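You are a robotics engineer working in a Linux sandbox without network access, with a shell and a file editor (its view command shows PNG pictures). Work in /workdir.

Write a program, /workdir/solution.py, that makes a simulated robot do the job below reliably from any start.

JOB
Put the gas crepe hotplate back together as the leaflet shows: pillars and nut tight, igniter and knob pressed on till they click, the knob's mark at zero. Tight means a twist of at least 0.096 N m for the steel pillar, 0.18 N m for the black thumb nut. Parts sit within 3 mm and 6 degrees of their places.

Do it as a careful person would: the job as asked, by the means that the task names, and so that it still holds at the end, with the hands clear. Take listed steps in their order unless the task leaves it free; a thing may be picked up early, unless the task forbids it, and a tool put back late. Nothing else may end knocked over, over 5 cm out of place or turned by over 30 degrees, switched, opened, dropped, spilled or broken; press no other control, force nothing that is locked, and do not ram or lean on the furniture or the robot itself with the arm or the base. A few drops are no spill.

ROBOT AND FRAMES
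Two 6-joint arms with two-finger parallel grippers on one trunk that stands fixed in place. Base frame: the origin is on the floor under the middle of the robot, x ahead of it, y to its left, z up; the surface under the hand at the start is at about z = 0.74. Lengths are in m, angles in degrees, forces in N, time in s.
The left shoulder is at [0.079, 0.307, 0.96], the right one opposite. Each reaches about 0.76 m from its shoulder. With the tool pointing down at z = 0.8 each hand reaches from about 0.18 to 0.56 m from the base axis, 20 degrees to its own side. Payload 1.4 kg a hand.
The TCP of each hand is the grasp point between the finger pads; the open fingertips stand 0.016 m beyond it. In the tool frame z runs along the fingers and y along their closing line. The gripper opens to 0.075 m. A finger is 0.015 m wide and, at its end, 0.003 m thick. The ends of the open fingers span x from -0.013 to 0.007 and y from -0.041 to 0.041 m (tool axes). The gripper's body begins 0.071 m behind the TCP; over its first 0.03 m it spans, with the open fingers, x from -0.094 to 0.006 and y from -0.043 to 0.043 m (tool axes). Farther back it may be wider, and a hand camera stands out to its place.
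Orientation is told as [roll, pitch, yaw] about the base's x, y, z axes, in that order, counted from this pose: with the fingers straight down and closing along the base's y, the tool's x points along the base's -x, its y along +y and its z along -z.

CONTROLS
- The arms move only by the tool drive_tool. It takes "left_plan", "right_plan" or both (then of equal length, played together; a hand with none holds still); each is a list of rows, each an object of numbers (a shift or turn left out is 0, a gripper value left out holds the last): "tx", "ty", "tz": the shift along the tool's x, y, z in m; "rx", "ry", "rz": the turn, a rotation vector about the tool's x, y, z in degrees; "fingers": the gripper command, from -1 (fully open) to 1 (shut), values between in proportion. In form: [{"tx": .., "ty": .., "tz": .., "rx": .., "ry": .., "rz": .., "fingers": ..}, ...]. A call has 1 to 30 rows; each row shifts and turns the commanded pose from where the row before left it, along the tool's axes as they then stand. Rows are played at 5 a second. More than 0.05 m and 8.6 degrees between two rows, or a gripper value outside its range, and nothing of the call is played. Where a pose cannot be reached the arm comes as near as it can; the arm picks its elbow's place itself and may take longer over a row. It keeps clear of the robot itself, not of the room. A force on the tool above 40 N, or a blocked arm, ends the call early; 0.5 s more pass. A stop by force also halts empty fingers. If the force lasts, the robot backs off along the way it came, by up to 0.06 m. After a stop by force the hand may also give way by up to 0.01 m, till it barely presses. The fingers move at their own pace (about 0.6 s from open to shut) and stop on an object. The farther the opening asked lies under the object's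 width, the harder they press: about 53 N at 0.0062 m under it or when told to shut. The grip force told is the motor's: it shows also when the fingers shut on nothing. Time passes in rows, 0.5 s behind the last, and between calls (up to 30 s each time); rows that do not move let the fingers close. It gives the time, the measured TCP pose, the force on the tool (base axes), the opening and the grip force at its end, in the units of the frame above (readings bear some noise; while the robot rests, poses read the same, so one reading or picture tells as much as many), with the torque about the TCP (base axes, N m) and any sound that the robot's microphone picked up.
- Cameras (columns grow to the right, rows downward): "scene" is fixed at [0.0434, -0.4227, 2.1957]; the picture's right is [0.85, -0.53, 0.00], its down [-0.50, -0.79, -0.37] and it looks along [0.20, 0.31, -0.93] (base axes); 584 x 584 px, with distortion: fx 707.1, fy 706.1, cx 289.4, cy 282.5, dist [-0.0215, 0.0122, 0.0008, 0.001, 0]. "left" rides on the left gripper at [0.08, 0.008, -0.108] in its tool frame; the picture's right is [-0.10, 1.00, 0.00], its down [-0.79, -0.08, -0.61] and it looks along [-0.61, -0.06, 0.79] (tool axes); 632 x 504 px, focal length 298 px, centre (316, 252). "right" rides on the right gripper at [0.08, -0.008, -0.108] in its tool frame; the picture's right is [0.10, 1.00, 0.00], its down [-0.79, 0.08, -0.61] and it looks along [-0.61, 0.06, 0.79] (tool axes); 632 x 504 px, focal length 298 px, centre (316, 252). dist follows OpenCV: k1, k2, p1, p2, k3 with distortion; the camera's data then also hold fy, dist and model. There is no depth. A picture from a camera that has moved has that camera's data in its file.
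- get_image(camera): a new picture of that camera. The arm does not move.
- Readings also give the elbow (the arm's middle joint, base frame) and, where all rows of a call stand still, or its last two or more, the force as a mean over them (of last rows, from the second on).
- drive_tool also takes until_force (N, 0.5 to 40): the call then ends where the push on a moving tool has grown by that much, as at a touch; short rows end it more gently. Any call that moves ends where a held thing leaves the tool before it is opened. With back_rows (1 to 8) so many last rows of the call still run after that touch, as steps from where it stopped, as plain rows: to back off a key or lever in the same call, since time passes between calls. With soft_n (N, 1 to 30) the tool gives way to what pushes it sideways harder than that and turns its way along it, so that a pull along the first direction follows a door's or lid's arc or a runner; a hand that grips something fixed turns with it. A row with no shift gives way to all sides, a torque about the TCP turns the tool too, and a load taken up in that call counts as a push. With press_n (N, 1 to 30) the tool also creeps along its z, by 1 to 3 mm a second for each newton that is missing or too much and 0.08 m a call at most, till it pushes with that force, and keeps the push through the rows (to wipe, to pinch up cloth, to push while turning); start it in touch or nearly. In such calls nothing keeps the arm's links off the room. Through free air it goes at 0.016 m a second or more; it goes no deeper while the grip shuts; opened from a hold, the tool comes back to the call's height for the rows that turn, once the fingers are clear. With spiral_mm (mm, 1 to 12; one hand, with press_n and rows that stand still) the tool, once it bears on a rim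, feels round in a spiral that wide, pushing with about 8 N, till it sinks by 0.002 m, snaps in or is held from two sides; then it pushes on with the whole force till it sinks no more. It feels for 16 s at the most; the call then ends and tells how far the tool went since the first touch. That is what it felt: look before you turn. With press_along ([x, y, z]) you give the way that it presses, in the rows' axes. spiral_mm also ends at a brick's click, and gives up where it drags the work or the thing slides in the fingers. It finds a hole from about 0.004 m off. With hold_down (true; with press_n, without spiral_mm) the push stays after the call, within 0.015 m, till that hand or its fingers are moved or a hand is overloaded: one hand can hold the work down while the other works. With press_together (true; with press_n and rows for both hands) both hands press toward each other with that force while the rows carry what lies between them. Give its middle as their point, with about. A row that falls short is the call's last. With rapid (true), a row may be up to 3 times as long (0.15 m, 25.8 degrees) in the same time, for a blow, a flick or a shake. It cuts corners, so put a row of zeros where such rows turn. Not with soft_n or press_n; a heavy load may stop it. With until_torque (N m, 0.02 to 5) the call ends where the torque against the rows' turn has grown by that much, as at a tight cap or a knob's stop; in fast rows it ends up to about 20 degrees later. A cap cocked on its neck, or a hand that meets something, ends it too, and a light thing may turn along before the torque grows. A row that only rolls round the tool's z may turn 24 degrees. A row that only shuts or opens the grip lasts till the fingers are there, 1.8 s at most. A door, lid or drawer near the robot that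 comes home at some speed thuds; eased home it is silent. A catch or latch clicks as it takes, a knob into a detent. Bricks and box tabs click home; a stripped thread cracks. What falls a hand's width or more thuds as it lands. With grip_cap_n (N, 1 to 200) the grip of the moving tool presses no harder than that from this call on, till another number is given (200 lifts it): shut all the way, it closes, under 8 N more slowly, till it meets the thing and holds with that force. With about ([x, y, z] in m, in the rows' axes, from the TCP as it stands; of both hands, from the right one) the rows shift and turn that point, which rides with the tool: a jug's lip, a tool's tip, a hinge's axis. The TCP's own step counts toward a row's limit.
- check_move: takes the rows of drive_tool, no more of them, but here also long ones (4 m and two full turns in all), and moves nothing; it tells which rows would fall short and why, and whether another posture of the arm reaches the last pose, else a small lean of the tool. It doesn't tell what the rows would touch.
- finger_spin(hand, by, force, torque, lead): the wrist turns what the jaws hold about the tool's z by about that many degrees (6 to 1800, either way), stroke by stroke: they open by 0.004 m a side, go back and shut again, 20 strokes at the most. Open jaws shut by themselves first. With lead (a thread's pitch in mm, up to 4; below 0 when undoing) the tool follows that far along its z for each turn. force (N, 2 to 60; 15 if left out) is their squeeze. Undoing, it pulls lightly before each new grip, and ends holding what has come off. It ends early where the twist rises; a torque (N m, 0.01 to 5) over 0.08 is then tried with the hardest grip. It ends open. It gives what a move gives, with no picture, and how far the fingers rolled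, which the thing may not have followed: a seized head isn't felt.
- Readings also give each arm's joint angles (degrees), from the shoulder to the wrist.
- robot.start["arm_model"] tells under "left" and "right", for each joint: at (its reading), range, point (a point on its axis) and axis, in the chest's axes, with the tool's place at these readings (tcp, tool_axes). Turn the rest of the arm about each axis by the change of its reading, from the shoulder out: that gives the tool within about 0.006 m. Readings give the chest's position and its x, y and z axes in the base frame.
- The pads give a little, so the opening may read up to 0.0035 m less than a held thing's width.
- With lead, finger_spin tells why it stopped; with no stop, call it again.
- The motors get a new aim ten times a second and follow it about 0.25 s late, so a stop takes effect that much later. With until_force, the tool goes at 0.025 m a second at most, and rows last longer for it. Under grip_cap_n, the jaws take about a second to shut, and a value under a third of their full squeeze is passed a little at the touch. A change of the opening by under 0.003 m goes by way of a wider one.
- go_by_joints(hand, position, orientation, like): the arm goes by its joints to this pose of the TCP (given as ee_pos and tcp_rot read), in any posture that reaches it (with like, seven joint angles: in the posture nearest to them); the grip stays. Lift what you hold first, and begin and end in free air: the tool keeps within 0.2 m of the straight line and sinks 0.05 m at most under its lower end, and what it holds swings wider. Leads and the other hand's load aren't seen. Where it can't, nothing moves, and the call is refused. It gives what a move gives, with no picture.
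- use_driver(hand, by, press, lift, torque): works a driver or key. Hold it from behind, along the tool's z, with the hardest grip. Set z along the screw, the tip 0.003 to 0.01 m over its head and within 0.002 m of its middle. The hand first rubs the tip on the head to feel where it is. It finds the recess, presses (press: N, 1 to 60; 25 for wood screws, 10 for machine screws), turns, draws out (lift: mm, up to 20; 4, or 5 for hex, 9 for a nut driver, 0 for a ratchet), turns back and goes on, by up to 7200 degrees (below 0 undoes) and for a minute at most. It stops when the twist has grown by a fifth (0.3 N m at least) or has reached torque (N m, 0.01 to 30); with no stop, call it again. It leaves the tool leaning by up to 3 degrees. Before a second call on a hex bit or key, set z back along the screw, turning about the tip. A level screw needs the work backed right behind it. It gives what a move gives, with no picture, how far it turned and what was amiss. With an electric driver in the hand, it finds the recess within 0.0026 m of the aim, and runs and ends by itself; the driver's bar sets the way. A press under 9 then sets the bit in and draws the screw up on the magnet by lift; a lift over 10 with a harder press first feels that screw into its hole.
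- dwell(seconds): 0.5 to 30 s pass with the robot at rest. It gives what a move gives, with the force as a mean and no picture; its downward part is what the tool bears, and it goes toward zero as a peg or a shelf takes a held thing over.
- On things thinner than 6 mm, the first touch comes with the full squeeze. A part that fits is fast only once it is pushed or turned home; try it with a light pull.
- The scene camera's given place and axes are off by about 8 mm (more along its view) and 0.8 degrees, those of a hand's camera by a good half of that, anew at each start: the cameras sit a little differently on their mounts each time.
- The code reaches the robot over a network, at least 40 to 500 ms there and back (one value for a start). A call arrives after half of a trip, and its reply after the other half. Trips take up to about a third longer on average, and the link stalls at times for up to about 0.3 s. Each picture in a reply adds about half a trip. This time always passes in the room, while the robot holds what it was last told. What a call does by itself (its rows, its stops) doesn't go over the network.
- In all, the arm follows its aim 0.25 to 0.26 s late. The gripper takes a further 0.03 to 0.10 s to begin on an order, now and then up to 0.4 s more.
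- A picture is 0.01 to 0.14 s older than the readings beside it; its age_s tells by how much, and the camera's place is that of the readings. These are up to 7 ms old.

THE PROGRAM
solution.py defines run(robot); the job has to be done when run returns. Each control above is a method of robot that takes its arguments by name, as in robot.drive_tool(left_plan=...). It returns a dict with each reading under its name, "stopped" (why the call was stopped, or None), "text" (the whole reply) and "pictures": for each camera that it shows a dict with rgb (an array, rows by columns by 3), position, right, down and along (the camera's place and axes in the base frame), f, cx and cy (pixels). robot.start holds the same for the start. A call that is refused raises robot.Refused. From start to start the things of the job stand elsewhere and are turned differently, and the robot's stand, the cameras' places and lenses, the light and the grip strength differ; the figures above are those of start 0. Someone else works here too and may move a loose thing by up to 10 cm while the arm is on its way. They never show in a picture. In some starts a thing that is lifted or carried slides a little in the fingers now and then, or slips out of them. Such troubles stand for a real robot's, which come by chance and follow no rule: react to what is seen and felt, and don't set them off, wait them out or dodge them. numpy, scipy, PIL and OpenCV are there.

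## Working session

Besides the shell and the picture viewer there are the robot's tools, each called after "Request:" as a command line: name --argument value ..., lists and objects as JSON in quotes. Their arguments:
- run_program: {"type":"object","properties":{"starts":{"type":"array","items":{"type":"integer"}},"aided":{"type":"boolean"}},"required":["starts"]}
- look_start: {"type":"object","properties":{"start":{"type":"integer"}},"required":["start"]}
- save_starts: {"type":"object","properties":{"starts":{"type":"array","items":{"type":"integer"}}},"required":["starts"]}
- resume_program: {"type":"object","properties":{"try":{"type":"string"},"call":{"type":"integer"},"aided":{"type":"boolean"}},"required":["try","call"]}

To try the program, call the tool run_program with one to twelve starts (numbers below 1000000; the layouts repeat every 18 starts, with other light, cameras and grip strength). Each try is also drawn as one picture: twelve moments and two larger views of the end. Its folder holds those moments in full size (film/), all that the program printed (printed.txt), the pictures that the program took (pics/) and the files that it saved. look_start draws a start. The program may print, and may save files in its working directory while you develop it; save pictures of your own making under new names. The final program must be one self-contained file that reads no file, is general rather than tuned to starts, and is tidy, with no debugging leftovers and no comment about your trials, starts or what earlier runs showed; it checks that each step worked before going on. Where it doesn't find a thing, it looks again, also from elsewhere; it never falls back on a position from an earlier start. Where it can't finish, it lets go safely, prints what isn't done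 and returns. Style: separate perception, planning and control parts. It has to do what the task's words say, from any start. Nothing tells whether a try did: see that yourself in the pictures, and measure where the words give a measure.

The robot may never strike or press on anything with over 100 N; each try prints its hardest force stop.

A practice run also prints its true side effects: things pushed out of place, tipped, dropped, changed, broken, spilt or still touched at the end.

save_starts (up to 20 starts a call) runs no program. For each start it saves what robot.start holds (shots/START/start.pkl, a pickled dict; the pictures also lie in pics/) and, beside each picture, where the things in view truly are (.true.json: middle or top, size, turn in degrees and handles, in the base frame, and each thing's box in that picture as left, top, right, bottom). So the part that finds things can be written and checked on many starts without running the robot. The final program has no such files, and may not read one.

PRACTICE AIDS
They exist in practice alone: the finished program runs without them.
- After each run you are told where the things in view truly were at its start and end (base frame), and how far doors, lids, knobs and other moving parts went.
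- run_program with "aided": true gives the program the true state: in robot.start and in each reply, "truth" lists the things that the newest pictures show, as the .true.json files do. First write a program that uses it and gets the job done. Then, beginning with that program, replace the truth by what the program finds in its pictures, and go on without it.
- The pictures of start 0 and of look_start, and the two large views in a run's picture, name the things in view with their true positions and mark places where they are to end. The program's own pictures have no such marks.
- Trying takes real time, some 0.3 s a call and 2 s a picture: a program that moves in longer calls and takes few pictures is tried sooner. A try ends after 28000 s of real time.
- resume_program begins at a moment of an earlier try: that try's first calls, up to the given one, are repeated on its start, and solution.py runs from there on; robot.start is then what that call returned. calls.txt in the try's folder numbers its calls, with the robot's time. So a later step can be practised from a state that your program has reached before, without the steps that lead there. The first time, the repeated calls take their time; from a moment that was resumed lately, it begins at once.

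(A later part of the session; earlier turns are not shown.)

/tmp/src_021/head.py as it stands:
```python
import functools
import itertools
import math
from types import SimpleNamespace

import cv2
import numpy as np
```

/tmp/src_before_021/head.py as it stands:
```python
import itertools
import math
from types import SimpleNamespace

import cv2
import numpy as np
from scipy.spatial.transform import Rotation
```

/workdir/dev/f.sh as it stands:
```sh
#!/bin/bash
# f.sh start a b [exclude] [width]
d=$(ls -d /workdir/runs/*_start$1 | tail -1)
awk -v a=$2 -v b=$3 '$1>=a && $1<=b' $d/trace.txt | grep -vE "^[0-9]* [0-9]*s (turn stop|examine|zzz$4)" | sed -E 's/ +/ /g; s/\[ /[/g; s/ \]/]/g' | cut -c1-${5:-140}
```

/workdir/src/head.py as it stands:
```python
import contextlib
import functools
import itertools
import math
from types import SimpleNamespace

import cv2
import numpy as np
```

View /workdir/view/a.png

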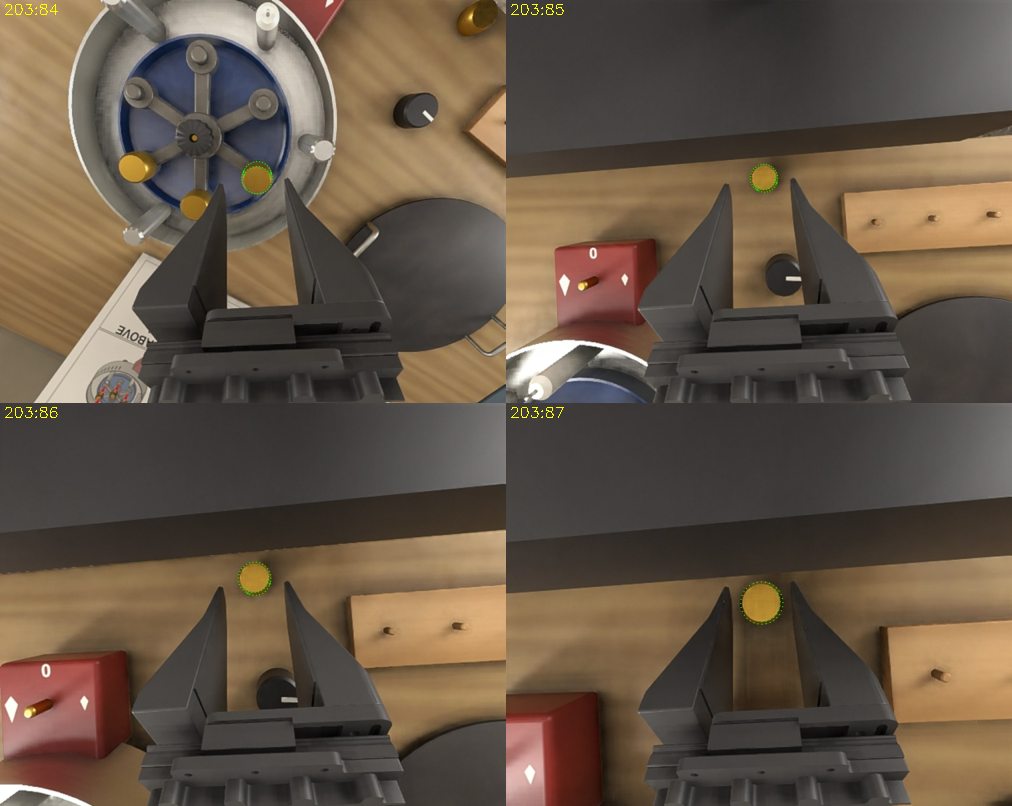

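```bash
cd /workdir/dev; ./f.sh 206 70 230 '|stroke [0-9]* False' 170 | awk '/== steel/{n++} n>=1' | cut -c1-170 | tail -62
```

```text
86 188s == steel pillar left True cost 13.1 lean 50/50 [401.7 376.2 752.7] 
88 194s watch 0.70/54 [-0.5 1.1 0.3 0.2 0.1 0.] tru [-3.6 0.4 0.3] T0 Y-95 z12 #9
90 198s watch 0.75/64 [0.7 -0.6 -0.4 -0. 0. -0.] tru [-2.8 -0.1 -0.1] T0 Y-95 z12 #10
91 202s down [0.1 0. -0.4 0. 0.2 -0.] q [-10.2 11.9 156.8 -39.8 94.5 5.2] 
92 202s centre 0.90/51 [0.4 -0.4 0.1 -0. 0. -0.] #11
93 204s grip 17.0 36.6 
94 204s in hand 0.91|0.91/30 [0.9 0.4 0.2 0.3 -0.7 0.] apart 0.0 rise 0.2 #12
95 206s lifted [-7. -0.6 -7.4 -0.4 1.8 -0.] [-1.2, 0.4, -1.9] 
98 215s in hand 0.83|0.83/36 [-0. 0.1 -0. 0.1 0.2 -0.] apart 0.0 rise -0.0 #13
98 215s sight True drift [-1.2 0.6 -1.5 0. -0.1 0.] part [-7.3 2.6 25. 0.8 1.7 -0.2] tru [1.2 -0.3 -0.] T3 Y-135 z65 
100 218s in hand 0.91|0.91/36 [-0. 0.1 -0. 0. 0.2 0.] apart 0.0 rise -0.0 #14
100 218s sight True drift [-1.2 0.1 -1.2 -0. -0.1 0.] part [-0.7 -0.7 18.8 0.2 0.2 0.1] tru [1.9 -0.3 -0.2] T1 Y-135 z59 
103 228s over [-0.6 0.7 12.4 0.1 0.3 0.1] q [23.8 67.1 43.4 18.4 89.5 2.5] 
104 230s lower 3.4 [0.3 -0.5 2.6 -0.1 -0.1 -0.1] 
105 232s lower -6.4 [1. -0.1 2.6 -0.2 -0.3 0.] 
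106 234s bear [0.3 -0.2 1.8 0. -0.2 -0.] 
109 240s strokes left 355.0 315.0 50.0 
111 243s sight True [-0.3 0.2 -1.2 0.1 -0.1 0.] 
114 250s sight True [-1.5 0.1 -1.3 -0. -0.1 0.] 
115 254s down [0.4 0.6 -0.1 -0. 0. 0.1] q [26.7 71.6 36.9 22. 103.3 14.2] 
171 422s stroke 1088 True 0 -0.18 [2.9 1.1 3.7 -0.4 -0.6 0.4] 16.8 54.0 z40 
173 426s stroke 1088 True 0 -0.20 [2.1 2.1 1.3 -0.4 -0.3 -3.5] 17.0 53.9 z40 
177 431s retake [0.6 0.3 2.1] [-0. -0.1 -0.2 0.1 0. -0.] 
179 433s check True 0.67/53 [0. 0.9 -3.7 -0.1 -0. -0.] tru [0.5 1.5 -3.7] T0 Y-127 z40 #15
179 433s == steel pillar left True cost 4.8 lean 53/40 [493.7 328.2 755.2] 
181 440s watch 0.70/58 [7.1 -3. 3.6 -0.1 -1.7 -2.] tru [4.2 -0.5 0.1] T78 Y-69 z-4 #16
183 444s watch 0.64/55 [-1.4 0.1 1.6 0. -0.4 0.] tru [2.9 -0.4 1.4] T78 Y-69 z-4 #17
185 451s down [-0.6 0.5 -0.4 -0.1 0. 0.1] q [-9.8 32.2 149.4 -57.8 74.5 -9.5] 
186 451s centre 0.07/4 [0.1 -0. -0. 0. 0. -0.] #18
187 453s grip 16.6 37.7 
188 453s in hand 0.13|0.57/4 [0.1 -0. -0.4 0. 0.4 -0.] apart 5.1 rise 2.9 #19
189 456s lifted [-5. -1.4 -5.8 -0.2 1.3 -0.1] [2.2, 0.5, -3.6] 
192 464s in hand 0.33|0.58/24 [2.6 -0.2 -4.4 -0.4 -4.7 -0.1] SLID apart 6.8 rise -4.4 #20
192 464s sight True drift [1.7 1. -0.7 0.1 -0.2 -0.2] part [-1.3 6.2 22.3 6.2 0.1 -0.1] tru [0.2 0.3 -8.9] T172 Y-69 z70 
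194 468s in hand 0.59|0.71/35 [-0.1 -0.1 -0.7 -0.1 -0.1 -0.] apart 9.4 rise 2.3 #21
194 468s sight True drift [1.2 0.1 -0.7 0.1 -0.1 -0.3] part [0.7 -1.1 17.9 0. -0.1 -0.1] tru [0.2 -1.4 -10.1] T178 Y-69 z68 
195 471s over [-0.2 0.9 12.9 0.2 -0. -0.] q [3. 55.6 70.1 49. 41.5 95.1] 
196 473s lower 3.9 [1.1 0.1 7.3 -0.1 -0.3 0.2] 
197 475s lower -1.7 [1.5 -1.3 2.3 -0.3 -0.4 0.1] 
198 477s bear [0.6 0.6 1.8 0.3 -0.2 -0.1] 
201 483s strokes left 420.0 255.0 19.999999999999993 
203 488s sight True [-0.3 -1.4 -0.3 -0.1 0. -0.] 
205 492s retake [-0.6 1. -1.3] [-0.1 -0.1 0.5 -0.1 0. 0.] 
207 494s sight True [-0.9 -1.1 -0.3 -0.2 0.1 -0.1] 
210 504s down [-0.9 1.3 -1.9 0.1 0.1 0.2] q [23.7 64. 38.8 74.1 106.3 83.5] 
211 505s !! a steel pillar is not where it was 
220 522s body 3 3 [588.4 22.9 740.8] 0.7154778402733655 
221 522s check True 0.06/46 [0. 0. 0.4 -0. 0. 0.] tru [-17. -5.6 8.6] T129 Y15 z37 #22
223 526s check True 0.02/50 [-0. -0. -0. 0. -0. -0.] tru [-17.1 -5.6 8.2] T129 Y15 z37 #23
225 530s check True 0.28/71 [0.6 0.1 2.3 0. -0.1 0.] tru [-16.6 -5.5 10.5] T129 Y15 z37 #24
225 530s !! not seen 
225 530s !! a steel pillar is not where it was 
230 539s retake [1.2 0.7 1.] [-0.2 0. -0.2 0. -0. 0.1] 
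```

```bash
cd /workdir; wc -l src/*.py; ls dev | head -100; cat dev/mode.py; cat dev/exE.py; cat dev/build.py
```

```text
   213 src/a_kin.py
   250 src/b_vision.py
   122 src/c_shapes.py
   203 src/d_calib.py
   235 src/e_parts.py
   361 src/f_find.py
    70 src/g_track.py
     9 src/head.py
   184 src/k_space.py
   329 src/l_plan.py
   186 src/m_motion.py
   268 src/p_bench.py
   457 src/q_hand.py
   218 src/r_job.py
  3105 total
build.py
common.py
d1.py
d2.py
d3.py
d4.py
data.py
e1.py
e2.py
e3.py
e4.py
e40.py
e5.py
e50.py
e51.py
e52.py
e53.py
e54.py
e6.py
ed.py
ex1.py
ex2.py
ex3.py
exA.py
exB.py
exC.py
exD.py
exE.py
exF.py
exlib.py
f.sh
fake.py
fake2.py
fing.py
fing2.py
fit1.py
g1.pkl
g1.py
g2.py
g3.pkl
g3.py
g4.py
g5.py
g6.py
geo0.py
geo1.py
geo2.py
geo3.py
geo4.py
geo5.py
geo6.py
geo7.py
geo8.py
geo9.py
k1.py
k2.py
kin.py
kin0.py
lay.py
layouts.py
lg.py
load.py
mode.py
names.py
notes.py
p1.py
p10.py
p11.py
p12.py
p13.py
p14.py
p15.py
p16.py
p17.py
p18.py
p19.py
p2.py
p20.py
p3.py
p4.py
p5.py
p6.py
p7.py
p8.py
p9.py
pnp0.py
pnp1.py
prep.py
pv.py
q1.py
q2.py
q3.py
q4.py
r1.py
r2.py
r3.py
rec.py
replay.py
s1.py
t1.py
def MODE(job,B):
    x,y=B.p[:2]*1000; kind=None
    if math.hypot(x-491,y+22)<16: kind=CAP if x<492 else NUT
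    if math.hypot(x-454,y-69)<13: kind=KNOB if x<454 else CAP
    if kind:
        try: dev_flip(job,kind)
        except Setback as s:
            dbg('!! flip',s)
            try: job.recover(s)
            except Setback as s: dbg('!! flip recover',s)
np.set_printoptions(precision=1,suppress=True,linewidth=200)
DBG=SimpleNamespace(robot=None,f=None,k=0,truth=[],skip=[],loose=[],failed=[],limit=3100)
def dbg(*a,view=None,things=()):
    tag=''
    if view is not None:
        DBG.k+=1; tag='#%d'%DBG.k
        im=cv2.resize(view.rgb.astype(np.uint8),None,fx=2,fy=2,interpolation=cv2.INTER_CUBIC)
        for t in things:
            uv=view.project(t.pose.apply(t.kind.outline(t.pose.inv().apply(view.camera.p)).points))
            for u,ok in zip(uv,view.shows(uv)):
                if np.abs(u).max()<3000: cv2.circle(im,tuple(int(x) for x in np.rint(((u+.5)*2-.5)*8)),8,(0,255,0) if ok else (255,0,255),-1,cv2.LINE_AA,3)
        os.makedirs('dbg',exist_ok=True); cv2.imwrite('dbg/%03d.jpg'%DBG.k,im[...,::-1],[1,88])
        DBG.robot.note(k=DBG.k,tag=a[0],camera=(view.camera.p,view.camera.R),mount=(view.mount.p,view.mount.R),things=[(t.kind.name,t.pose.p,t.pose.R) for t in things])
    print(DBG.robot.n,'%.0fs'%DBG.robot.t,*[np.round(np.array(x,float),2).tolist() if isinstance(x,list) else x for x in a],tag,file=DBG.f,flush=True)
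def tru(bench,thing):
    """estimate minus truth (mm), both relative to the body"""
    T=DBG.robot.truth; B=[t for t in T if t['name']=='hotplate body'] or [t for t in DBG.robot.start.get('truth',[]) if t['name']=='hotplate body']
    L=[t for t in T if t['name']==thing.kind.name]
    if not B or not L: return ''
    R=rot_z(B[0]['yaw']+90); b=bench.calibration.body
    shift=b.p-(np.r_[B[0]['centre'][:2],.74]+R@[.0205,0,0])
    t=min(L,key=lambda t:length(np.array(t['centre'])+shift-thing.middle))
    return 'tru %s T%d Y%d z%.0f'%((thing.middle-shift-t['centre'])*1000,t['tilt'],t['yaw'],t['foot_top_z'][0]*1000-740)
def dev_plan(job):
    b=job.bench; B=b.calibration.body
    dbg('survey',len(b.things),'table %.1f'%(b.table*1000),B.p*1000,'%.1f'%B.yaw,' '.join('%s %.2f'%(t.kind.name.split()[-1][:3],t.merit) for t in b.things))
    pickle.dump((B.p,B.R,[(t.kind.name,t.pose.p,t.pose.R,t.merit) for t in b.things],b.border,b.calibration.x),open('found.pkl','wb'))
    MODE(job,B)
def run(robot):
    import traceback
    robot=DBG.robot=Rec(robot); DBG.f=open('trace.txt','w'); job=Job(robot)
    try: job.work(); print("done",robot.t,DBG.failed)
    except Exception as e: dbg(traceback.format_exc()); print('FAIL',robot.t,repr(e))
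def dev_flip(job,kind):
    b=job.bench; hands=job.hands; th=min([t for t in b.things if t.kind is kind],key=lambda t:abs(reach_to(t.pose.p)-.4))
    for step in range(2):
        r=Route(b.linkages,th,b.calibration.body@SEATS[kind][0],b.space,b.border); hand=nearest_hand(th.pose.p)
        spots=free_spots(LYING_ROOM,r.space,b.border,[hand],4); up=[Pose(s)@kind.end_for_end for s in spots]; legs=[]
        if step==0:
            upc=np.min([r.costs(hand,p) for p in up],0)
            for s,turn in itertools.product(spots,range(0,360,30)):
                pose=laid(kind,s,turn); there=r.costs(hand,pose); leg=best_leg(hand,th,pose,r.picks[hand],there)
                leg.cost+=best_leg(hand,Thing(kind,pose),pose,there,upc).cost; legs.append(leg)
        else: legs=[best_leg(hand,th,p,r.picks[hand],r.costs(hand,p)) for p in up]
        leg=min(legs,key=lambda l:l.cost); dbg('== FLIP',kind.name,hand,leg.cost,leg.goal.p*1000)
        if not np.isfinite(leg.cost): return
        hands.pick(leg); goal=hands.place(leg.goal,False); hands.release(); th.pose=goal
    b.find_anew(th)
import sys,glob
parts=['/workdir/src/head.py']+sorted(glob.glob('/workdir/src/[a-y]_*.py'))+['/workdir/dev/'+a for a in sys.argv[1:]]
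open('/workdir/solution.py','w').write('\n\n'.join(open(p).read().strip('\n')+'\n' for p in parts))
```

```bash
cd /workdir; cat src/r_job.py
```

```text
# ======================================================================================
# The job, step by step as the leaflet lists it
# ======================================================================================

ATTEMPTS = 6

# For parts that have play on their seats: how far off (mm, degrees of tilt, degrees of turn) they may be left.
LEEWAY = {BURNER: (9.0, 9.0, 3.5), PLATE: (2.3, 1.3, 4.5), KNOB: (9.0, 9.0, 4.5)}


class Askew(Setback):
    """A part was seen to sit badly; it only has to be set anew."""


class Job:
    def __init__(self, robot):
        self.bench = Bench(robot)
        self.hands, self.part, self.body_slid = Hands(self.bench), None, False

    def choose_leg(self, kind, seat):
        """The next leg of the loose part that is easiest to bring to this seat."""
        bench, body = self.bench, self.bench.calibration.body

        def rank(thing):
            return length(thing.pose.p - (body @ seat).p) > 0.015, thing.setbacks, thing.pose.tilt > 45, length(thing.middle - body.p)

        for _ in range(2):
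            loose = [thing for thing in bench.things if thing.kind is kind and thing.seat is None]
            for thing in sorted(loose, key=rank):
                leg = Route(bench.linkages, thing, body @ seat, bench.space, bench.border).first_leg()
                if leg:
                    return leg
            bench.things = [thing for thing in bench.things if thing not in loose]
            bench.search(kind, loose[0].middle if loose else None)
        raise Setback(f"no {kind.name} is within reach")

    def carry(self, kind, seat):
        """Takes a loose part to this seat, or to a stop on its way there."""
        hands, leg = self.hands, self.choose_leg(kind, seat)
        thing = self.part = leg.thing
        dbg("==", kind.name, leg.hand, leg.final, "drag" * leg.hold.drags, "cost %.1f" % leg.cost, "lean %.0f/%.0f" % tuple(angle_between(leg.hold.at(p, leg.yaw).R[:, 2], -UP) for p in (thing.pose, leg.goal)), thing.pose.p * 1000, "" if leg.final else leg.goal.p * 1000)  #DBG
        if leg.hold.drags:
            hands.drag(leg)
            if length(self.bench.find_anew(thing).middle - thing.middle) > 0.02:
                self.bench.shunned.append(hands.focus)
            return
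        fallen = thing.pose.tilt > 45
        hands.pick(leg)
        goal = hands.place(leg.goal, leg.final)
        if leg.final and kind in (IGNITER, KNOB):
            hands.click(goal)
        hands.release()
        thing.pose, thing.seat = (goal, seat) if leg.final else (goal, None)
        self.bench.calibration.bare &= not (leg.final and kind is SHIELD)
        self.bench.shunned.clear()
        if kind is KNOB and fallen and not goal.lies:
            self.bench.find_anew(thing)

    def approve(self, thing):
        """Takes a part as fast if it is seen to sit well; else it is to be set anew."""
        seen = self.hands.check(thing)
        shift, tilt, turn = LEEWAY.get(thing.kind, (5.0, math.inf, math.inf))
        off = seen.minus(thing.pose)
        thing.fast = length(off[:3]) < shift and length(off[3:5]) < tilt and abs(off[5]) < turn
        if not thing.fast:
            thing.pose, thing.seat = seen, None
            raise Askew(f"the {thing.kind.name} sits askew")
        if thing.kind in LEEWAY:
            thing.pose = seen if thing.kind is PLATE else Pose(thing.pose.p, rot_z(seen.yaw))

    def tighten(self, thing):
        """Screws a part tight; if it is then seen to stand proud of its seat, it is screwed on."""
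        for _ in range(2):
            self.hands.screw(thing)
            thing.pose = self.bench.calibration.body @ thing.seat
            proud = self.hands.check(thing).minus(thing.pose)[2]
            if proud < 2.3:
                break
            thing.screwed = max(0.0, THREADS[thing.kind][0] - 360 * proud)
        else:
            print(f"A {thing.kind.name} will not turn further, but seems to stand {proud:.0f} mm proud.")

    def burner_turn(self):
        """The leg that turns the burner back if it has crept round under the nut, else None."""
        bench, burner, view = self.bench, self.bench.seated(BURNER), self.bench.arm.picture()
        if burner is None: return None  #DBG
        bench.sight(bench.arm, view)
        turn = (bench.calibration.body.yaw + burner.seat.yaw - self.hands.see_burner(view, 5.0).yaw + 30) % 60 - 30
        return plan_burner_turn(bench.linkages, burner, turn, bench.space) if abs(turn) > LEEWAY[BURNER][2] else None

    def fasten(self, thing):
        """Makes a threaded part tight, the nut with the burner straight under it."""
        self.tighten(thing)
        for _ in range(3 if thing.kind is NUT else 0):
            if self.burner_turn() is None:
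                break
            self.hands.slacken(thing)
            for _ in range(3):
                leg = self.burner_turn()
                if leg is None:
                    break
                dbg("== turn burner", leg.hand, leg.goal.minus(leg.thing.pose), leg.cost)  #DBG
                self.hands.turn_burner(leg)
            self.tighten(thing)
        thing.fast = True

    def clear_hand(self):
        """Gets the hand clear after a setback; what it holds is put down on the table."""
        bench, hands = self.bench, self.hands
        arm, grasp = bench.arm, hands.grasp
        if grasp and grasp.firm and grasp.thing.seat is None:
            grasp.bear(0.0)
            space = bench.space.without(grasp.thing)
            goal = plan_put_down(arm.linkage, grasp.thing.kind, grasp.in_tool, grasp.hold.opening, space, bench.border) or grasp.origin
            hands.place(goal, False)
            hands.release()
            grasp.thing.pose = goal
        elif grasp:
            hands.release()
        else:
            hands.let_go(arm, arm.opening + 0.012 * arm.squeezing)

    def recover(self, trouble):
        """Clears the hand, and looks for the part that has gone astray or else at the body."""
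        bench, hands, grasp = self.bench, self.hands, self.hands.grasp
        if bench.busy is None or not bench.things or isinstance(trouble, Askew):
            return
        lost = grasp.thing if grasp and not grasp.firm else getattr(trouble, "thing", None)
        if hands.focus and (grasp or not lost):
            bench.shunned.append(hands.focus)
        if self.part:
            self.part.setbacks += 1
        hands.focus = None
        self.clear_hand()
        if lost not in bench.things or lost.seat is not None:
            bench.locate_body(bench.busy)
        if lost in bench.things and lost.seat is not None:
            hands.check(lost)
        elif lost in bench.things:
            bench.find_anew(lost).setbacks = lost.setbacks - 1
        elif grasp and grasp.thing.seat is None and grasp.thing.kind in TWO_ENDED:
            bench.examine(grasp.thing)

    def mount(self, kind, seat):
        """Brings a part of this kind to its seat and fastens it."""
        bench = self.bench
        for _ in range(5):
            if not any(thing.seat is seat for thing in bench.things):
                self.carry(kind, seat)
        thing = next((thing for thing in bench.things if thing.seat is seat), None)
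        if thing is None:
            raise Setback(f"a {kind.name} does not get to its seat")
        if kind in THREADS:
            self.fasten(thing)
        else:
            self.approve(thing)

    def draw_body_near(self):
        """Slides the body a little nearer if a stud is too far off to screw a pillar on."""
        leg = plan_body_shift(self.bench.linkages, self.bench.calibration.body, self.bench.space)
        if leg and not self.body_slid:
            dbg("== body", leg.hand, leg.cost, (leg.goal.p - leg.thing.pose.p) * 1000)  #DBG
            self.hands.slide_body(leg)
            self.body_slid = True
            self.bench.locate_body(leg.hand, 3, 3)

    def insist(self, step, *details):
        """Does a step; after a setback it clears up and tries anew."""
        trouble, self.bench.body_checked = None, False
        self.bench.shunned.clear()
        for _ in range(ATTEMPTS):
            try:
                if trouble:
                    self.recover(trouble)
                return step(*details)
            except Setback as setback:
                dbg("!!", setback)  #DBG
                trouble = setback
            except Exception:  #DBG
                import traceback; dbg("!! BUG", traceback.format_exc()); break  #DBG
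        dbg("!! GIVE UP"); DBG.failed.append(details and details[0].name)  #DBG
        if len(DBG.failed) >= 2 or self.bench.robot.t > DBG.limit: raise Setback("dev stop")  #DBG
        try: self.clear_hand()  #DBG
        except Exception as e: dbg("!! recover", repr(e))  #DBG
        return  #DBG
        raise trouble

    def work(self):
        self.insist(self.bench.survey)
        dev_plan(self)  #DBG
        self.insist(self.draw_body_near)
        for kind, seats in SEATS.items():
            if kind in DBG.skip: continue  #DBG
            for seat in seats:
                if self.bench.robot.t > DBG.limit: raise Setback("dev time")  #DBG
                self.insist(self.mount, kind, seat)
        self.bench.park(self.bench.busy)

    def give_up(self, trouble):
        """Lets go safely and tells what is left to do."""
        for step in (self.clear_hand, lambda: self.bench.park(self.bench.busy)):
            try:
                if self.bench.busy:
                    step()
            except Setback as setback:
                print(f"While clearing up: {setback}.")
        done = [thing.kind for thing in self.bench.things if thing.seat is not None and thing.fast]
        left = [f"{len(seats) - done.count(kind)} x {kind.name}" for kind, seats in SEATS.items() if done.count(kind) < len(seats)]
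        print(f"Not finished, because {trouble}. Still to be fitted: {', '.join(left) or 'nothing'}.")


def run(robot):
    job = Job(robot)
    try:
        job.work()
        print("The hotplate is put together.")
    except Setback as trouble:
        job.give_up(trouble)
```

```bash
cd /workdir; cat src/q_hand.py
```

```text
# ======================================================================================
# Control: picking up, fitting, pressing and tightening
# ======================================================================================

HOVER = 0.05
WEIGHTS = {PLATE: 7.0, BURNER: 4.0}
SLACK = {PLATE: 2.5, BURNER: 1.5, SHIELD: 0.7}

# For each threaded kind: the least turn (degrees) that it needs, and the twist (N m) that it is given.
THREADS = {PILLAR: (1000, 0.108), NUT: (2000, 0.2)}
THREAD_GRIP, TOUCH, DABS = 42, 2.0, 12

# How a part may shift in the fingers: as they close, when it slides, and when it lies still.
CLOSING, SLIDING, RESTING = np.array([(1.0, 0.7, 0.5, 1, 2, 1), (2.5, 0.7, 6, 1.5, 5, 1.5), (0.25, 0.25, 0.3, 0.5, 1.0, 0.5)])
CAMERA_PLAY = (0.55, 0.55, 0.55, 0.16, 0.16, 0.16)


class Astray(Setback):
    """A thing is not where it was thought to be."""

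    def __init__(self, thing):
        super().__init__(f"a {thing.kind.name} is not where it was")
        self.thing = thing


class Grasp:
    """A part in a hand."""

    def __init__(self, arm, leg, track):
        self.arm, self.thing, self.hold, self.yaw, self.track = arm, leg.thing, leg.hold, leg.yaw, track
        seen, meant = arm.pose.inv() @ track.pose, self.hold.at(Pose(), self.yaw)
        self.in_tool = seen.shifted([0.0, -(seen @ meant).p[1], 0.0])
        self.origin, self.sighted, self.pressed = self.thing.pose, False, False

    @property
    def pose(self):
        return self.arm.pose @ self.in_tool

    @property
    def firm(self):
        return -0.0042 < self.arm.opening - self.hold.width < 0.003

    def tool_for(self, pose):
        return pose @ self.in_tool.inv()

    def height_over(self, goal):
        return self.pose.p[2] - goal.p[2]

    def bear(self, force):
        """From the next move on, the arm carries the part's weight less this force."""
        self.arm.load = (UP * (WEIGHTS.get(self.thing.kind, 0.0) - force), self.in_tool.p)

    def creep(self, goal, heights, **options):
        """Moves the part through these heights over the goal. Returns the height at which it ends."""
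        self.arm.creep(*[self.tool_for(goal.raised(height)) for height in heights], **options)
        return self.height_over(goal)

    def press(self, goal, height, force):
        """Bears down on the part where it is. Returns the height at which it ends."""
        self.bear(force)
        self.pressed = True
        try:
            return self.creep(goal, [height] * 4)
        finally:
            self.bear(0.0)

    def refit(self, view, others, spread=RESTING):
        """Measures how the part lies in the fingers; a spread's axes are across, along the closing line, and up.

        Tells whether the part was well seen."""
        tool, kind = view.camera @ view.mount.inv(), self.thing.kind
        across = unit(np.cross(tool.R[:, 1], UP))
        pivot = Pose(tool.apply([-0.003, 0.0, 0.01]), np.c_[across, tool.R[:, 1], np.cross(across, tool.R[:, 1])])
        before, play = self.track.at(tool @ self.in_tool), [1, 1, 1, 2, 1, 3] if kind in SLACK else 1
        still = before.loosened(spread * play * (2 if kind is SHIELD and spread is CLOSING else 1), pivot).fitted(view, others)
        moved = before.loosened(SLIDING * play, pivot).fitted(view, others, (7, 5, 3, 2), 500) if still.share < 0.7 else still
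        apart, rise = moved.pixels_from(still, view), (pivot.inv() @ moved.pose).minus(pivot.inv() @ before.pose)[2]
        slid = moved.share > max(still.share + 0.18, 0.45) and moved.agree > still.agree + 4 and apart > 1.5 and (rise < 5 or self.pressed)
        after = moved if slid else still
        dbg("in hand", "%.2f|%.2f/%d" % (still.share, moved.share, moved.count), (pivot.inv() @ after.pose).minus(pivot.inv() @ before.pose), "SLID" * int(slid), "apart %.1f rise %.1f" % (apart, rise), view=view, things=[after])  #DBG
        if after.share > 0.35:
            self.track, self.in_tool = after, tool.inv() @ after.pose
        self.thing.pose = tool @ self.in_tool
        return after.share > 0.35 or (max(still.share, moved.share) > 0.22 and apart < 2.0)


class Hands:
    """The skills by which parts are moved and fastened."""

    def __init__(self, bench):
        self.bench, self.grasp, self.focus = bench, None, None

    def watch(self, arm, thing, track=None):
        """Fits a thing in a new picture, going on from its track unless it has been moved. Returns the new track."""
        bench, view = self.bench, arm.picture()
        if thing.seat is not None and bench.sight(arm, view):
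            dbg("sight True", (arm.drift @ thing.pose).minus(thing.pose))  #DBG
            return Track(thing.kind, thing.pose).loosened(CAMERA_PLAY)
        others, sag = bench.surroundings(thing, view), np.interp(reach_to(thing.pose.p), (0.5, 0.7), (1.5, 3.5))
        sway, spin = (1.5, 10) if thing.pose.tilt > 2 else (0.6, 4)
        spread = (6, 6, sag, sway, sway, spin) if thing.seat is None else (2, 2, 1, 0.5, 0.5, 2)
        after = track and track.loosened(CAMERA_PLAY, arm.pose).fitted(view, others)
        if not after or after.share < 0.55:
            anew = Track(thing.kind, thing.pose).loosened(spread).fitted(view, others, (9, 5, 3, 2), 500)
            after = anew if not after or (anew.share > after.share + 0.2 and anew.agree > after.agree + 4) else after
        dbg("watch", "%.2f/%d" % (after.share, after.count), after.pose.minus(thing.pose), tru(self.bench, after), view=view, things=[after])  #DBG
        if after.share < 0.33:
            raise Astray(thing)
        thing.pose = levelled(after.pose)
        return after.at(thing.pose)

    def reach_round(self, hand, thing, hold, yaw):
        """Brings the open fingers round a thing, once two pictures agree on where it is. Returns the arm and the thing's track."""
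        bench, arm, way = self.bench, self.bench.take_arm(hand), hold.way_out(thing.pose, yaw)
        self.focus, planned = (hand, hold.at(thing.pose, yaw)), thing.middle

        def above(height):
            tool = hold.at(thing.pose, yaw)
            return within_reach(arm.linkage, tool.shifted(way * height), tool if height < 0.035 else None)

        opening = max(hold.opening, 0.03 * hold.drags)
        arm.settle(*bench.path(arm, above(HOVER + 0.025), opening), opening=opening, tries=1)
        track = self.watch(arm, thing)
        for _ in range(3):
            if length((thing.middle - planned)[:2]) > 0.012:
                raise Setback(f"a {thing.kind.name} has been moved")
            before = thing.middle
            arm.settle(above(HOVER - 0.01), tries=2, within=2.0)
            track = self.watch(arm, thing, track)
            if length(thing.middle - before) < 0.004:
                break
        else:
            raise Astray(thing)
        if hold.drags:
            arm.grip(10)
        arm.settle(*[above(height) for height in np.linspace(HOVER - 0.018, 0.0, 5)], tries=3, shake=0.8, within=1.2)
        dbg("down", arm.pose.minus(above(0.0)), "q", arm.q)  #DBG
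        if length(arm.pose.p - above(0.0).p) > 0.005:
            raise Setback(f"the fingers do not get round a {thing.kind.name}")
        return arm, track

    def centre(self, arm, leg, track):
        """A last look from between the open fingers, and a last small move if it calls for one."""
        thing, view = leg.thing, arm.picture()
        after = track.loosened(CAMERA_PLAY, arm.pose).fitted(view, self.bench.surroundings(thing, view))
        dbg("centre", "%.2f/%d" % (after.share, after.count), after.pose.minus(thing.pose), view=view, things=[after])  #DBG
        if after.share < 0.45:
            return track
        thing.pose = levelled(after.pose)
        if length(after.middle - track.middle) > 0.002:
            arm.settle(leg.hold.at(thing.pose, leg.yaw), tries=1, shake=0.6)
        return after.at(thing.pose)

    def take_hold(self, leg):
        arm, track = self.reach_round(leg.hand, leg.thing, leg.hold, leg.yaw)
        grasp = self.grasp = Grasp(arm, leg, self.centre(arm, leg, track) if leg.thing.seat is None else track)
        arm.grip(leg.hold.force)
        dbg("grip", "%.1f" % (arm.opening * 1000), arm.reply[arm.hand + "_gripper_force"])  #DBG
        if not grasp.firm:
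            raise Astray(leg.thing)
        return grasp, arm

    def pick(self, leg):
        thing, (grasp, arm) = leg.thing, self.take_hold(leg)
        view = arm.picture()
        grasp.refit(view, self.bench.surroundings(thing, view), CLOSING)
        thing.seat, start = None, arm.pose
        if thing.kind in WEIGHTS:
            for share in (0.5, 1.0):
                grasp.bear(WEIGHTS[thing.kind] * (1 - share))
                arm.move(*[start.raised(0.007 * share)] * 2, shift=0.003, turn=0.7)
        arm.move(*column(arm.linkage, start, start.p[2] + 0.03, 0.008), shift=0.01)
        dbg("lifted", arm.pose.minus(start.raised(0.03)), arm.reply[arm.hand + "_wrist_force"])  #DBG

    def let_go(self, arm, opening, way=UP):
        """Opens the fingers and draws them off the part."""
        arm.relax()
        arm.open(opening)
        self.grasp, start = None, arm.pose
        arm.creep(*[within_reach(arm.linkage, start.shifted(way * height), start if height < 0.04 else None)
                    for height in np.linspace(0.006, HOVER + 0.005, 9)], rest=1)

    def release(self):
        grasp = self.grasp
        grasp.thing.pose = grasp.pose
        self.let_go(grasp.arm, grasp.hold.opening, grasp.hold.way_out(grasp.pose, grasp.yaw))

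    def drag(self, leg):
        """Draws a far part nearer under the flat of the fingers."""
        thing, shift = leg.thing, leg.goal.p - leg.thing.pose.p
        arm, _ = self.reach_round(leg.hand, thing, leg.hold, leg.yaw)
        start = leg.hold.at(thing.pose, leg.yaw).raised(-0.002)
        arm.load = (-UP * (3.0 + 1.5 * WEIGHTS.get(thing.kind, 0.0)), [-0.003, 0.0, 0.016])
        arm.creep(*[start] * 4)
        dbg("drag from", arm.pose.minus(start), arm.reply[arm.hand + "_wrist_force"])  #DBG
        dbg("pic", view=arm.picture(), things=[thing])  #DBG
        arm.creep(*[start.shifted(shift * share) for share in np.linspace(0, 1, 24)], shake=0.4)
        dbg("drag to", arm.pose.minus(start), shift * 1000, arm.reply[arm.hand + "_wrist_force"])  #DBG
        thing.pose = thing.pose.shifted((arm.pose.p - start.p) * [1, 1, 0])
        dbg("pic", view=arm.picture(), things=[thing])  #DBG
        arm.load, end = None, start.shifted(shift)
        arm.creep(*[end.raised(height) for height in np.linspace(0.0, HOVER, 9)])

    def slide_body(self, leg):
        """Pulls the body by its post, ever harder, till it has come the way."""
        shift = leg.goal.p - leg.thing.pose.p
        grasp, arm = self.take_hold(leg)
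        start, come = arm.pose, 0.0
        for force in np.arange(3.0, 24.0, 1.5):
            arm.load = (unit(shift) * force, [-0.003, 0.0, 0.008])
            arm.creep(*[start.shifted(shift * share) for share in np.linspace(come, min(come + 0.4, 1.0), 6)], shake=0.4)
            come = (arm.pose.p - start.p) @ shift / (shift @ shift)
            dbg("slide", force, "%.2f" % come, arm.pose.minus(start), arm.reply[arm.hand + "_wrist_force"])  #DBG
            if come > 0.93:
                break
        arm.relax()
        shift = (arm.pose.p - start.p) * [1, 1, 0]
        self.bench.calibration.put_body(self.bench.calibration.body.shifted(shift), 3, 3)
        self.let_go(arm, leg.hold.opening + 0.01)

    def turn_burner(self, leg):
        """Turns the burner on its post by one of its nozzles."""
        grasp, arm = self.take_hold(leg)
        start, end = arm.pose, leg.goal @ leg.thing.pose.inv() @ arm.pose
        arm.settle(*[start.blend(end, share) for share in np.linspace(0.2, 1, 5)], shake=0.6, within=1.5)
        dbg("turned burner", arm.pose.minus(end), end.minus(start))  #DBG
        burner = self.bench.seated(BURNER)
        burner.pose = leg.goal @ leg.thing.pose.inv() @ burner.pose
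        self.let_go(arm, leg.hold.opening)

    def aim_at(self, goal, seated):
        """Looks where the seat truly is and how the part lies in the fingers. Returns the goal, and whether the part was well seen."""
        grasp, bench = self.grasp, self.bench
        if not grasp.firm:
            raise Astray(grasp.thing)
        view, grasp.thing.pose = grasp.arm.picture(), grasp.pose
        matched = seated and bench.sight(grasp.arm, view, grasp.thing, SLACK.get(grasp.thing.kind, 0.0))
        grasp.sighted, grasp.thing.pose = grasp.sighted or matched, grasp.pose
        seen = grasp.refit(view, bench.surroundings(grasp.thing, view))
        if seated: dbg("sight", matched, "drift", (grasp.arm.drift @ goal).minus(goal), "part", grasp.pose.minus(goal), tru(bench, Thing(grasp.thing.kind, grasp.pose)))  #DBG
        if seated and grasp.thing.kind is CAP:
            if not bench.seated(BURNER): return goal, seen  #DBG
            grasp.thing.blot_out(view)
            nozzle = min(self.see_burner(view, 2.0).apply(NOZZLES), key=lambda point: length(point - goal.p))
            goal = Pose([*nozzle[:2], goal.p[2]], goal.R)
        return goal, seen

    def see_burner(self, view, turn):
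        """The seated burner's pose in a view; it has likely turned by no more than about so many degrees."""
        burner = self.bench.seated(BURNER)
        for spin in (turn, 15.0):
            seen = Track(BURNER, burner.pose).loosened((0.8, 0.8, 0.4, 0.3, 0.3, spin)).fitted(
                view, self.bench.neighbours(burner), (5, 3, 2), 200 * (spin > 2))
            dbg("burner", "%.2f/%d" % (seen.share, seen.count), seen.pose.minus(burner.pose), "yaw %.1f" % wrap(seen.pose.yaw - self.bench.calibration.body.yaw), tru(self.bench, seen), view=view, things=[seen])  #DBG
            if seen.share > 0.3:
                burner.pose = Pose(burner.pose.p, rot_z(seen.pose.yaw))
                return seen.pose
        return burner.pose

    def lower(self, goal):
        """Lowers the part in stages over the goal, as far as it follows. Returns its height over the goal."""
        grasp, level = self.grasp, self.grasp.height_over(goal)
        while level > -0.004:
            aimed = level - 0.009
            level = grasp.creep(goal, np.linspace(level, aimed, 6)[1:])
            dbg("lower %.1f" % (aimed * 1000), grasp.pose.minus(goal), grasp.arm.sounds)  #DBG
            if level > aimed + 0.004:
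                halted, level = level, grasp.press(goal, level, TOUCH)
                dbg("bear", grasp.pose.minus(goal), grasp.arm.sounds)  #DBG
                if level > halted - 0.0015:
                    break
        return level

    def feel_on(self, goal):
        """Lowers the part onto its peg; where it lands on top, it is dabbed about till it sinks. Tells whether it did."""
        grasp, (peg, enough) = self.grasp, FITS[self.grasp.thing.kind]
        hunt = Hunt(grasp.track.at(grasp.pose).foot_covariance + np.eye(2) * (1.0 if grasp.sighted else 2.0) ** 2)
        level, aim, lag = self.lower(goal), np.zeros(3), np.zeros(3)
        for _ in range(DABS):
            landed = (grasp.pose.p - goal.p) * [1, 1, 0]
            if not enough <= level < peg + 0.007 or length(landed - aim) > 0.009:
                break
            lag += 0.5 * (landed - aim - lag)
            aim = hunt.next_after(landed) - lag
            trial = goal.shifted(aim)
            grasp.creep(trial, level + np.array([4, 6, 5, 5, 4, 3, 2, 1, 0, -1]) / 1000, shake=0.7)
            dbg("dab", aim[:2] * 1000, (aim + lag)[:2] * 1000, grasp.pose.minus(goal)[:3])  #DBG
            if grasp.press(trial, level, TOUCH) < level - 0.0015:
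                level = self.lower(trial)
            dbg("  pressed", grasp.pose.minus(goal), grasp.arm.sounds)  #DBG
        return level < enough

    def lift_off(self, goal, height):
        """Raises the part from where it rests to this height over the goal. Tells whether it came, or is fast on its peg."""
        grasp = self.grasp
        for pull in (0.0, 2.0, 5.0):
            grasp.bear(-pull)
            level = grasp.height_over(goal)
            level = grasp.creep(goal, [*np.arange(level, height, 0.004), max(level, height)], rest=1)
            grasp.bear(0.0)
            if level > height - 0.006:
                return True
        dbg("!! stuck")  #DBG
        return False

    def see_from(self, lookout, spread):
        """Measures the held part against the body in a picture from the other hand. Tells whether both were well seen."""
        grasp, view = self.grasp, lookout.picture()
        if not grasp.firm:
            raise Astray(grasp.thing)
        grasp.thing.pose = grasp.pose
        matched = self.bench.sight(lookout, view, grasp.thing)
        seen = grasp.track.at(grasp.pose).loosened(spread).fitted(view, self.bench.guards, (7, 5, 3, 2), 400)
        dbg("lookout", matched, "%.2f/%d" % (seen.share, seen.count), seen.pose.minus(grasp.pose), "off", seen.pose.minus(self.bench.calibration.body @ SEATS[PLATE][0])[:5], tru(self.bench, seen), view=view, things=[seen])  #DBG
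        if not matched or seen.share < 0.42 or seen.agree < 25:
            return False
        grasp.track, grasp.in_tool = seen, grasp.arm.pose.inv() @ seen.pose
        return True

    def guide_down(self, goal):
        """The plate hides the body from the hand that holds it, so the other hand watches it go down. Tells whether that could be done."""
        grasp, arm = self.grasp, self.grasp.arm
        with self.bench.lookout() as lookout:
            if not lookout or not self.see_from(lookout, (5, 5, 4, 1.2, 1.2, 2)):
                return False
            aim = goal
            for attempt in range(4):
                grasp.bear(0.0)
                for height, tries in ((0.014, 2), (0.007, 2), (0.003, 1)):
                    arm.settle(grasp.tool_for(aim.raised(height)), within=0.8, shake=0.8, tries=tries, shift=0.004)
                    self.see_from(lookout, (1.2, 1.2, 1.2, 0.6, 0.6, 0.7))
                grasp.creep(aim, [0.003, 0.002, 0.001, 0.0, 0.0])
                arm.relax()
                self.see_from(lookout, (1.5, 1.5, 3.0, 1.0, 1.0, 0.7))
                off = grasp.pose.minus(goal)
                dbg("laid", off)  #DBG
                if length(off[:2]) < 1.5 + 0.2 * attempt and off[2] < 3 and abs(off[5]) < 3:
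                    break
                aim = aim.shifted(np.clip(off[:3], -2, 2) * [-0.0006, -0.0006, 0.0])
        return True

    def place(self, goal, seated):
        """Carries the held part over its goal and lowers it till it sits. Returns where the goal proved to be."""
        grasp, kind = self.grasp, self.grasp.thing.kind
        arm, peg = grasp.arm, FITS[kind][0] if seated else 0.0
        self.focus, focus = None, (arm.hand, grasp.tool_for(goal))
        try:
            arm.settle(*self.bench.path(arm, grasp.tool_for(goal.raised(peg + 0.026)), grasp=grasp), tries=1, shift=0.03)
        finally:
            self.focus = focus if grasp.firm else None
        (goal, seen_high), arm.sounds = self.aim_at(goal, seated), ""
        if seated and kind is PLATE and self.guide_down(goal):
            return goal
        for _ in range(2):
            arm.settle(within_reach(arm.linkage, grasp.tool_for(goal.raised(peg + 0.008))), tries=2, within=1.5)
            goal, seen_low = self.aim_at(goal, seated)
            if seated and not (seen_high or seen_low or grasp.thing.setbacks):
                raise Setback(f"a {kind.name} is not seen in the fingers")
            if seated and not grasp.sighted and not self.bench.body_checked and kind not in (PLATE, KNOB):
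                raise Setback("the hotplate's body is not seen where it was")
            arm.settle(grasp.tool_for(goal.raised(peg + 0.004)), within=0.9, shake=0.9)
            dbg("over", grasp.pose.minus(goal), "q", arm.q)  #DBG
            if not seated:
                self.lower(goal)
            elif length((grasp.pose.p - goal.p)[:2]) > 0.006:
                break
            if not seated or self.feel_on(goal) or not self.lift_off(goal, peg + 0.01):
                return goal
        raise Setback(f"a {kind.name} does not go on")

    def click(self, goal):
        """Presses the held part home, ever harder, till it is heard to click."""
        grasp, arm = self.grasp, self.grasp.arm

        def clicked():
            return "snap" in arm.sounds or "click" in arm.sounds

        for force in (4, 6, 9, 12, 15, 19):
            if not clicked():
                grasp.press(goal, -0.002, force)
                dbg("press", force, grasp.pose.minus(goal), arm.sounds)  #DBG
        if not clicked() and self.lift_off(goal, FITS[grasp.thing.kind][0] + 0.01):
            raise Setback(f"a {grasp.thing.kind.name} does not click home")

    def reach_for_stroke(self, thing, backward=False):
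        """Brings the open fingers round a threaded part. Returns the arm, its hold, and the turn and the tool's poses of one stroke."""
        space = self.bench.space.without(thing)
        thing.pose = self.bench.calibration.body @ thing.seat.raised(0.0012)
        plans = {hand: plan_stroke(linkage, thing.kind, thing.pose, space) for hand, linkage in self.bench.linkages.items()}
        hand = max(HANDS, key=lambda hand: plans[hand][0] if plans[hand] else -math.inf)
        if not plans[hand]:
            raise Setback(f"a {thing.kind.name} cannot be turned")
        _, hold, first, last = plans[hand]
        dbg("strokes", hand, first, last, angle_between(hold.tool.R[:, 2], -UP))  #DBG
        yaws = np.linspace(first, last, 2 + int((first - last) / 8.2))[::-1 if backward else 1]
        arm, _ = self.reach_round(hand, thing, hold, yaws[0])
        return arm, hold, first - last, [hold.at(thing.pose, yaw) for yaw in yaws]

    def slacken(self, thing):
        """Undoes a tight part by a short stroke."""
        arm, hold, _, stroke = self.reach_for_stroke(thing, backward=True)
        arm.grip(200)
        arm.move(*stroke[1:7])
        self.let_go(arm, hold.opening)

    def screw(self, thing):
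        """Screws a part down stroke by stroke, till it resists the full twist at once.

        Stops that come too early are the joints' own friction; then it takes more twist to stop a stroke."""
        needed, twist = THREADS[thing.kind]
        arm, hold, swing, stroke = self.reach_for_stroke(thing)

        def grip_force():
            return THREAD_GRIP + 6 * max(0.0, 1 + (thing.screwed - needed) / 200)

        arm.grip(grip_force())
        resisted, doubts, limit = 0, 0, thing.screwed + 1.6 * needed
        while thing.screwed < limit and resisted < 8:
            if abs(arm.opening - hold.width) > 0.008:
                raise Astray(thing)
            stopped = arm.turn(*stroke[1:], torque=twist * 2 ** min(doubts // 2, 3))
            reached = int(np.argmin([length(vec_of(pose.R.T @ arm.pose.R)) for pose in stroke]))
            turned = reached * swing / (len(stroke) - 1)
            thing.screwed += turned
            doubts += stopped and thing.screwed < needed
            resisted = resisted * (turned < 20) + 1 if stopped else 0
            dbg("stroke", "%.0f" % thing.screwed, stopped, doubts, "%.2f" % arm.twist(thing.pose.p), arm.pose.minus(stroke[reached]), "%.1f" % (arm.opening * 1000), arm.reply[arm.hand + "_gripper_force"], arm.sounds, tru(self.bench, thing)[-4:])  #DBG
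            tight = thing.screwed > needed and resisted >= (4 if doubts > 1 else 2)
            if tight or (doubts > 1 and thing.screwed > 1.3 * needed):
                break
            arm.regrip(*stroke[reached::-1], opening=hold.opening, force=grip_force())
        self.let_go(arm, hold.opening)
        if thing.screwed >= limit:
            raise Setback(f"a {thing.kind.name} does not get tight")

    def check(self, thing):
        """Where a part that was put on its seat is, seen from the hand that left it or else from elsewhere."""
        bench, arm, poses, best = self.bench, self.bench.arm, [], (thing, 0.0)
        spread = (2, 2, 2, 1.5, 1.5, 4) if thing.kind is PLATE else (0.7, 0.7, 2.0, 0.5, 0.5, 8)
        for attempt in range(3):
            if attempt or thing.kind is PLATE:
                target = bench.calibration.body.apply([-0.09, 0.0, 0.07]) if thing.kind is PLATE else thing.middle
                view = bench.look_at(arm.hand, target, 0.22, poses, floor=0.15)
            else:
                view = arm.picture()
            if view:
                matched = bench.sight(arm, view)
                seen = Track(thing.kind, thing.pose).loosened(spread).fitted(view, bench.surroundings(thing, view), (7, 5, 3, 2), 400)
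                dbg("check", matched, "%.2f/%d" % (seen.share, seen.count), seen.pose.minus(thing.pose), tru(bench, seen), view=view, things=[seen])  #DBG
                best = max(best, (seen, seen.share * (1.0 if matched else 0.7)), key=lambda fit: fit[1])
            if best[1] > 0.45:
                break
        if best[1] < 0.3:
            dbg("!! not seen")  #DBG
            thing.seat, thing.fast, thing.screwed = None, False, 0.0
            raise Astray(thing)
        return best[0].pose
```

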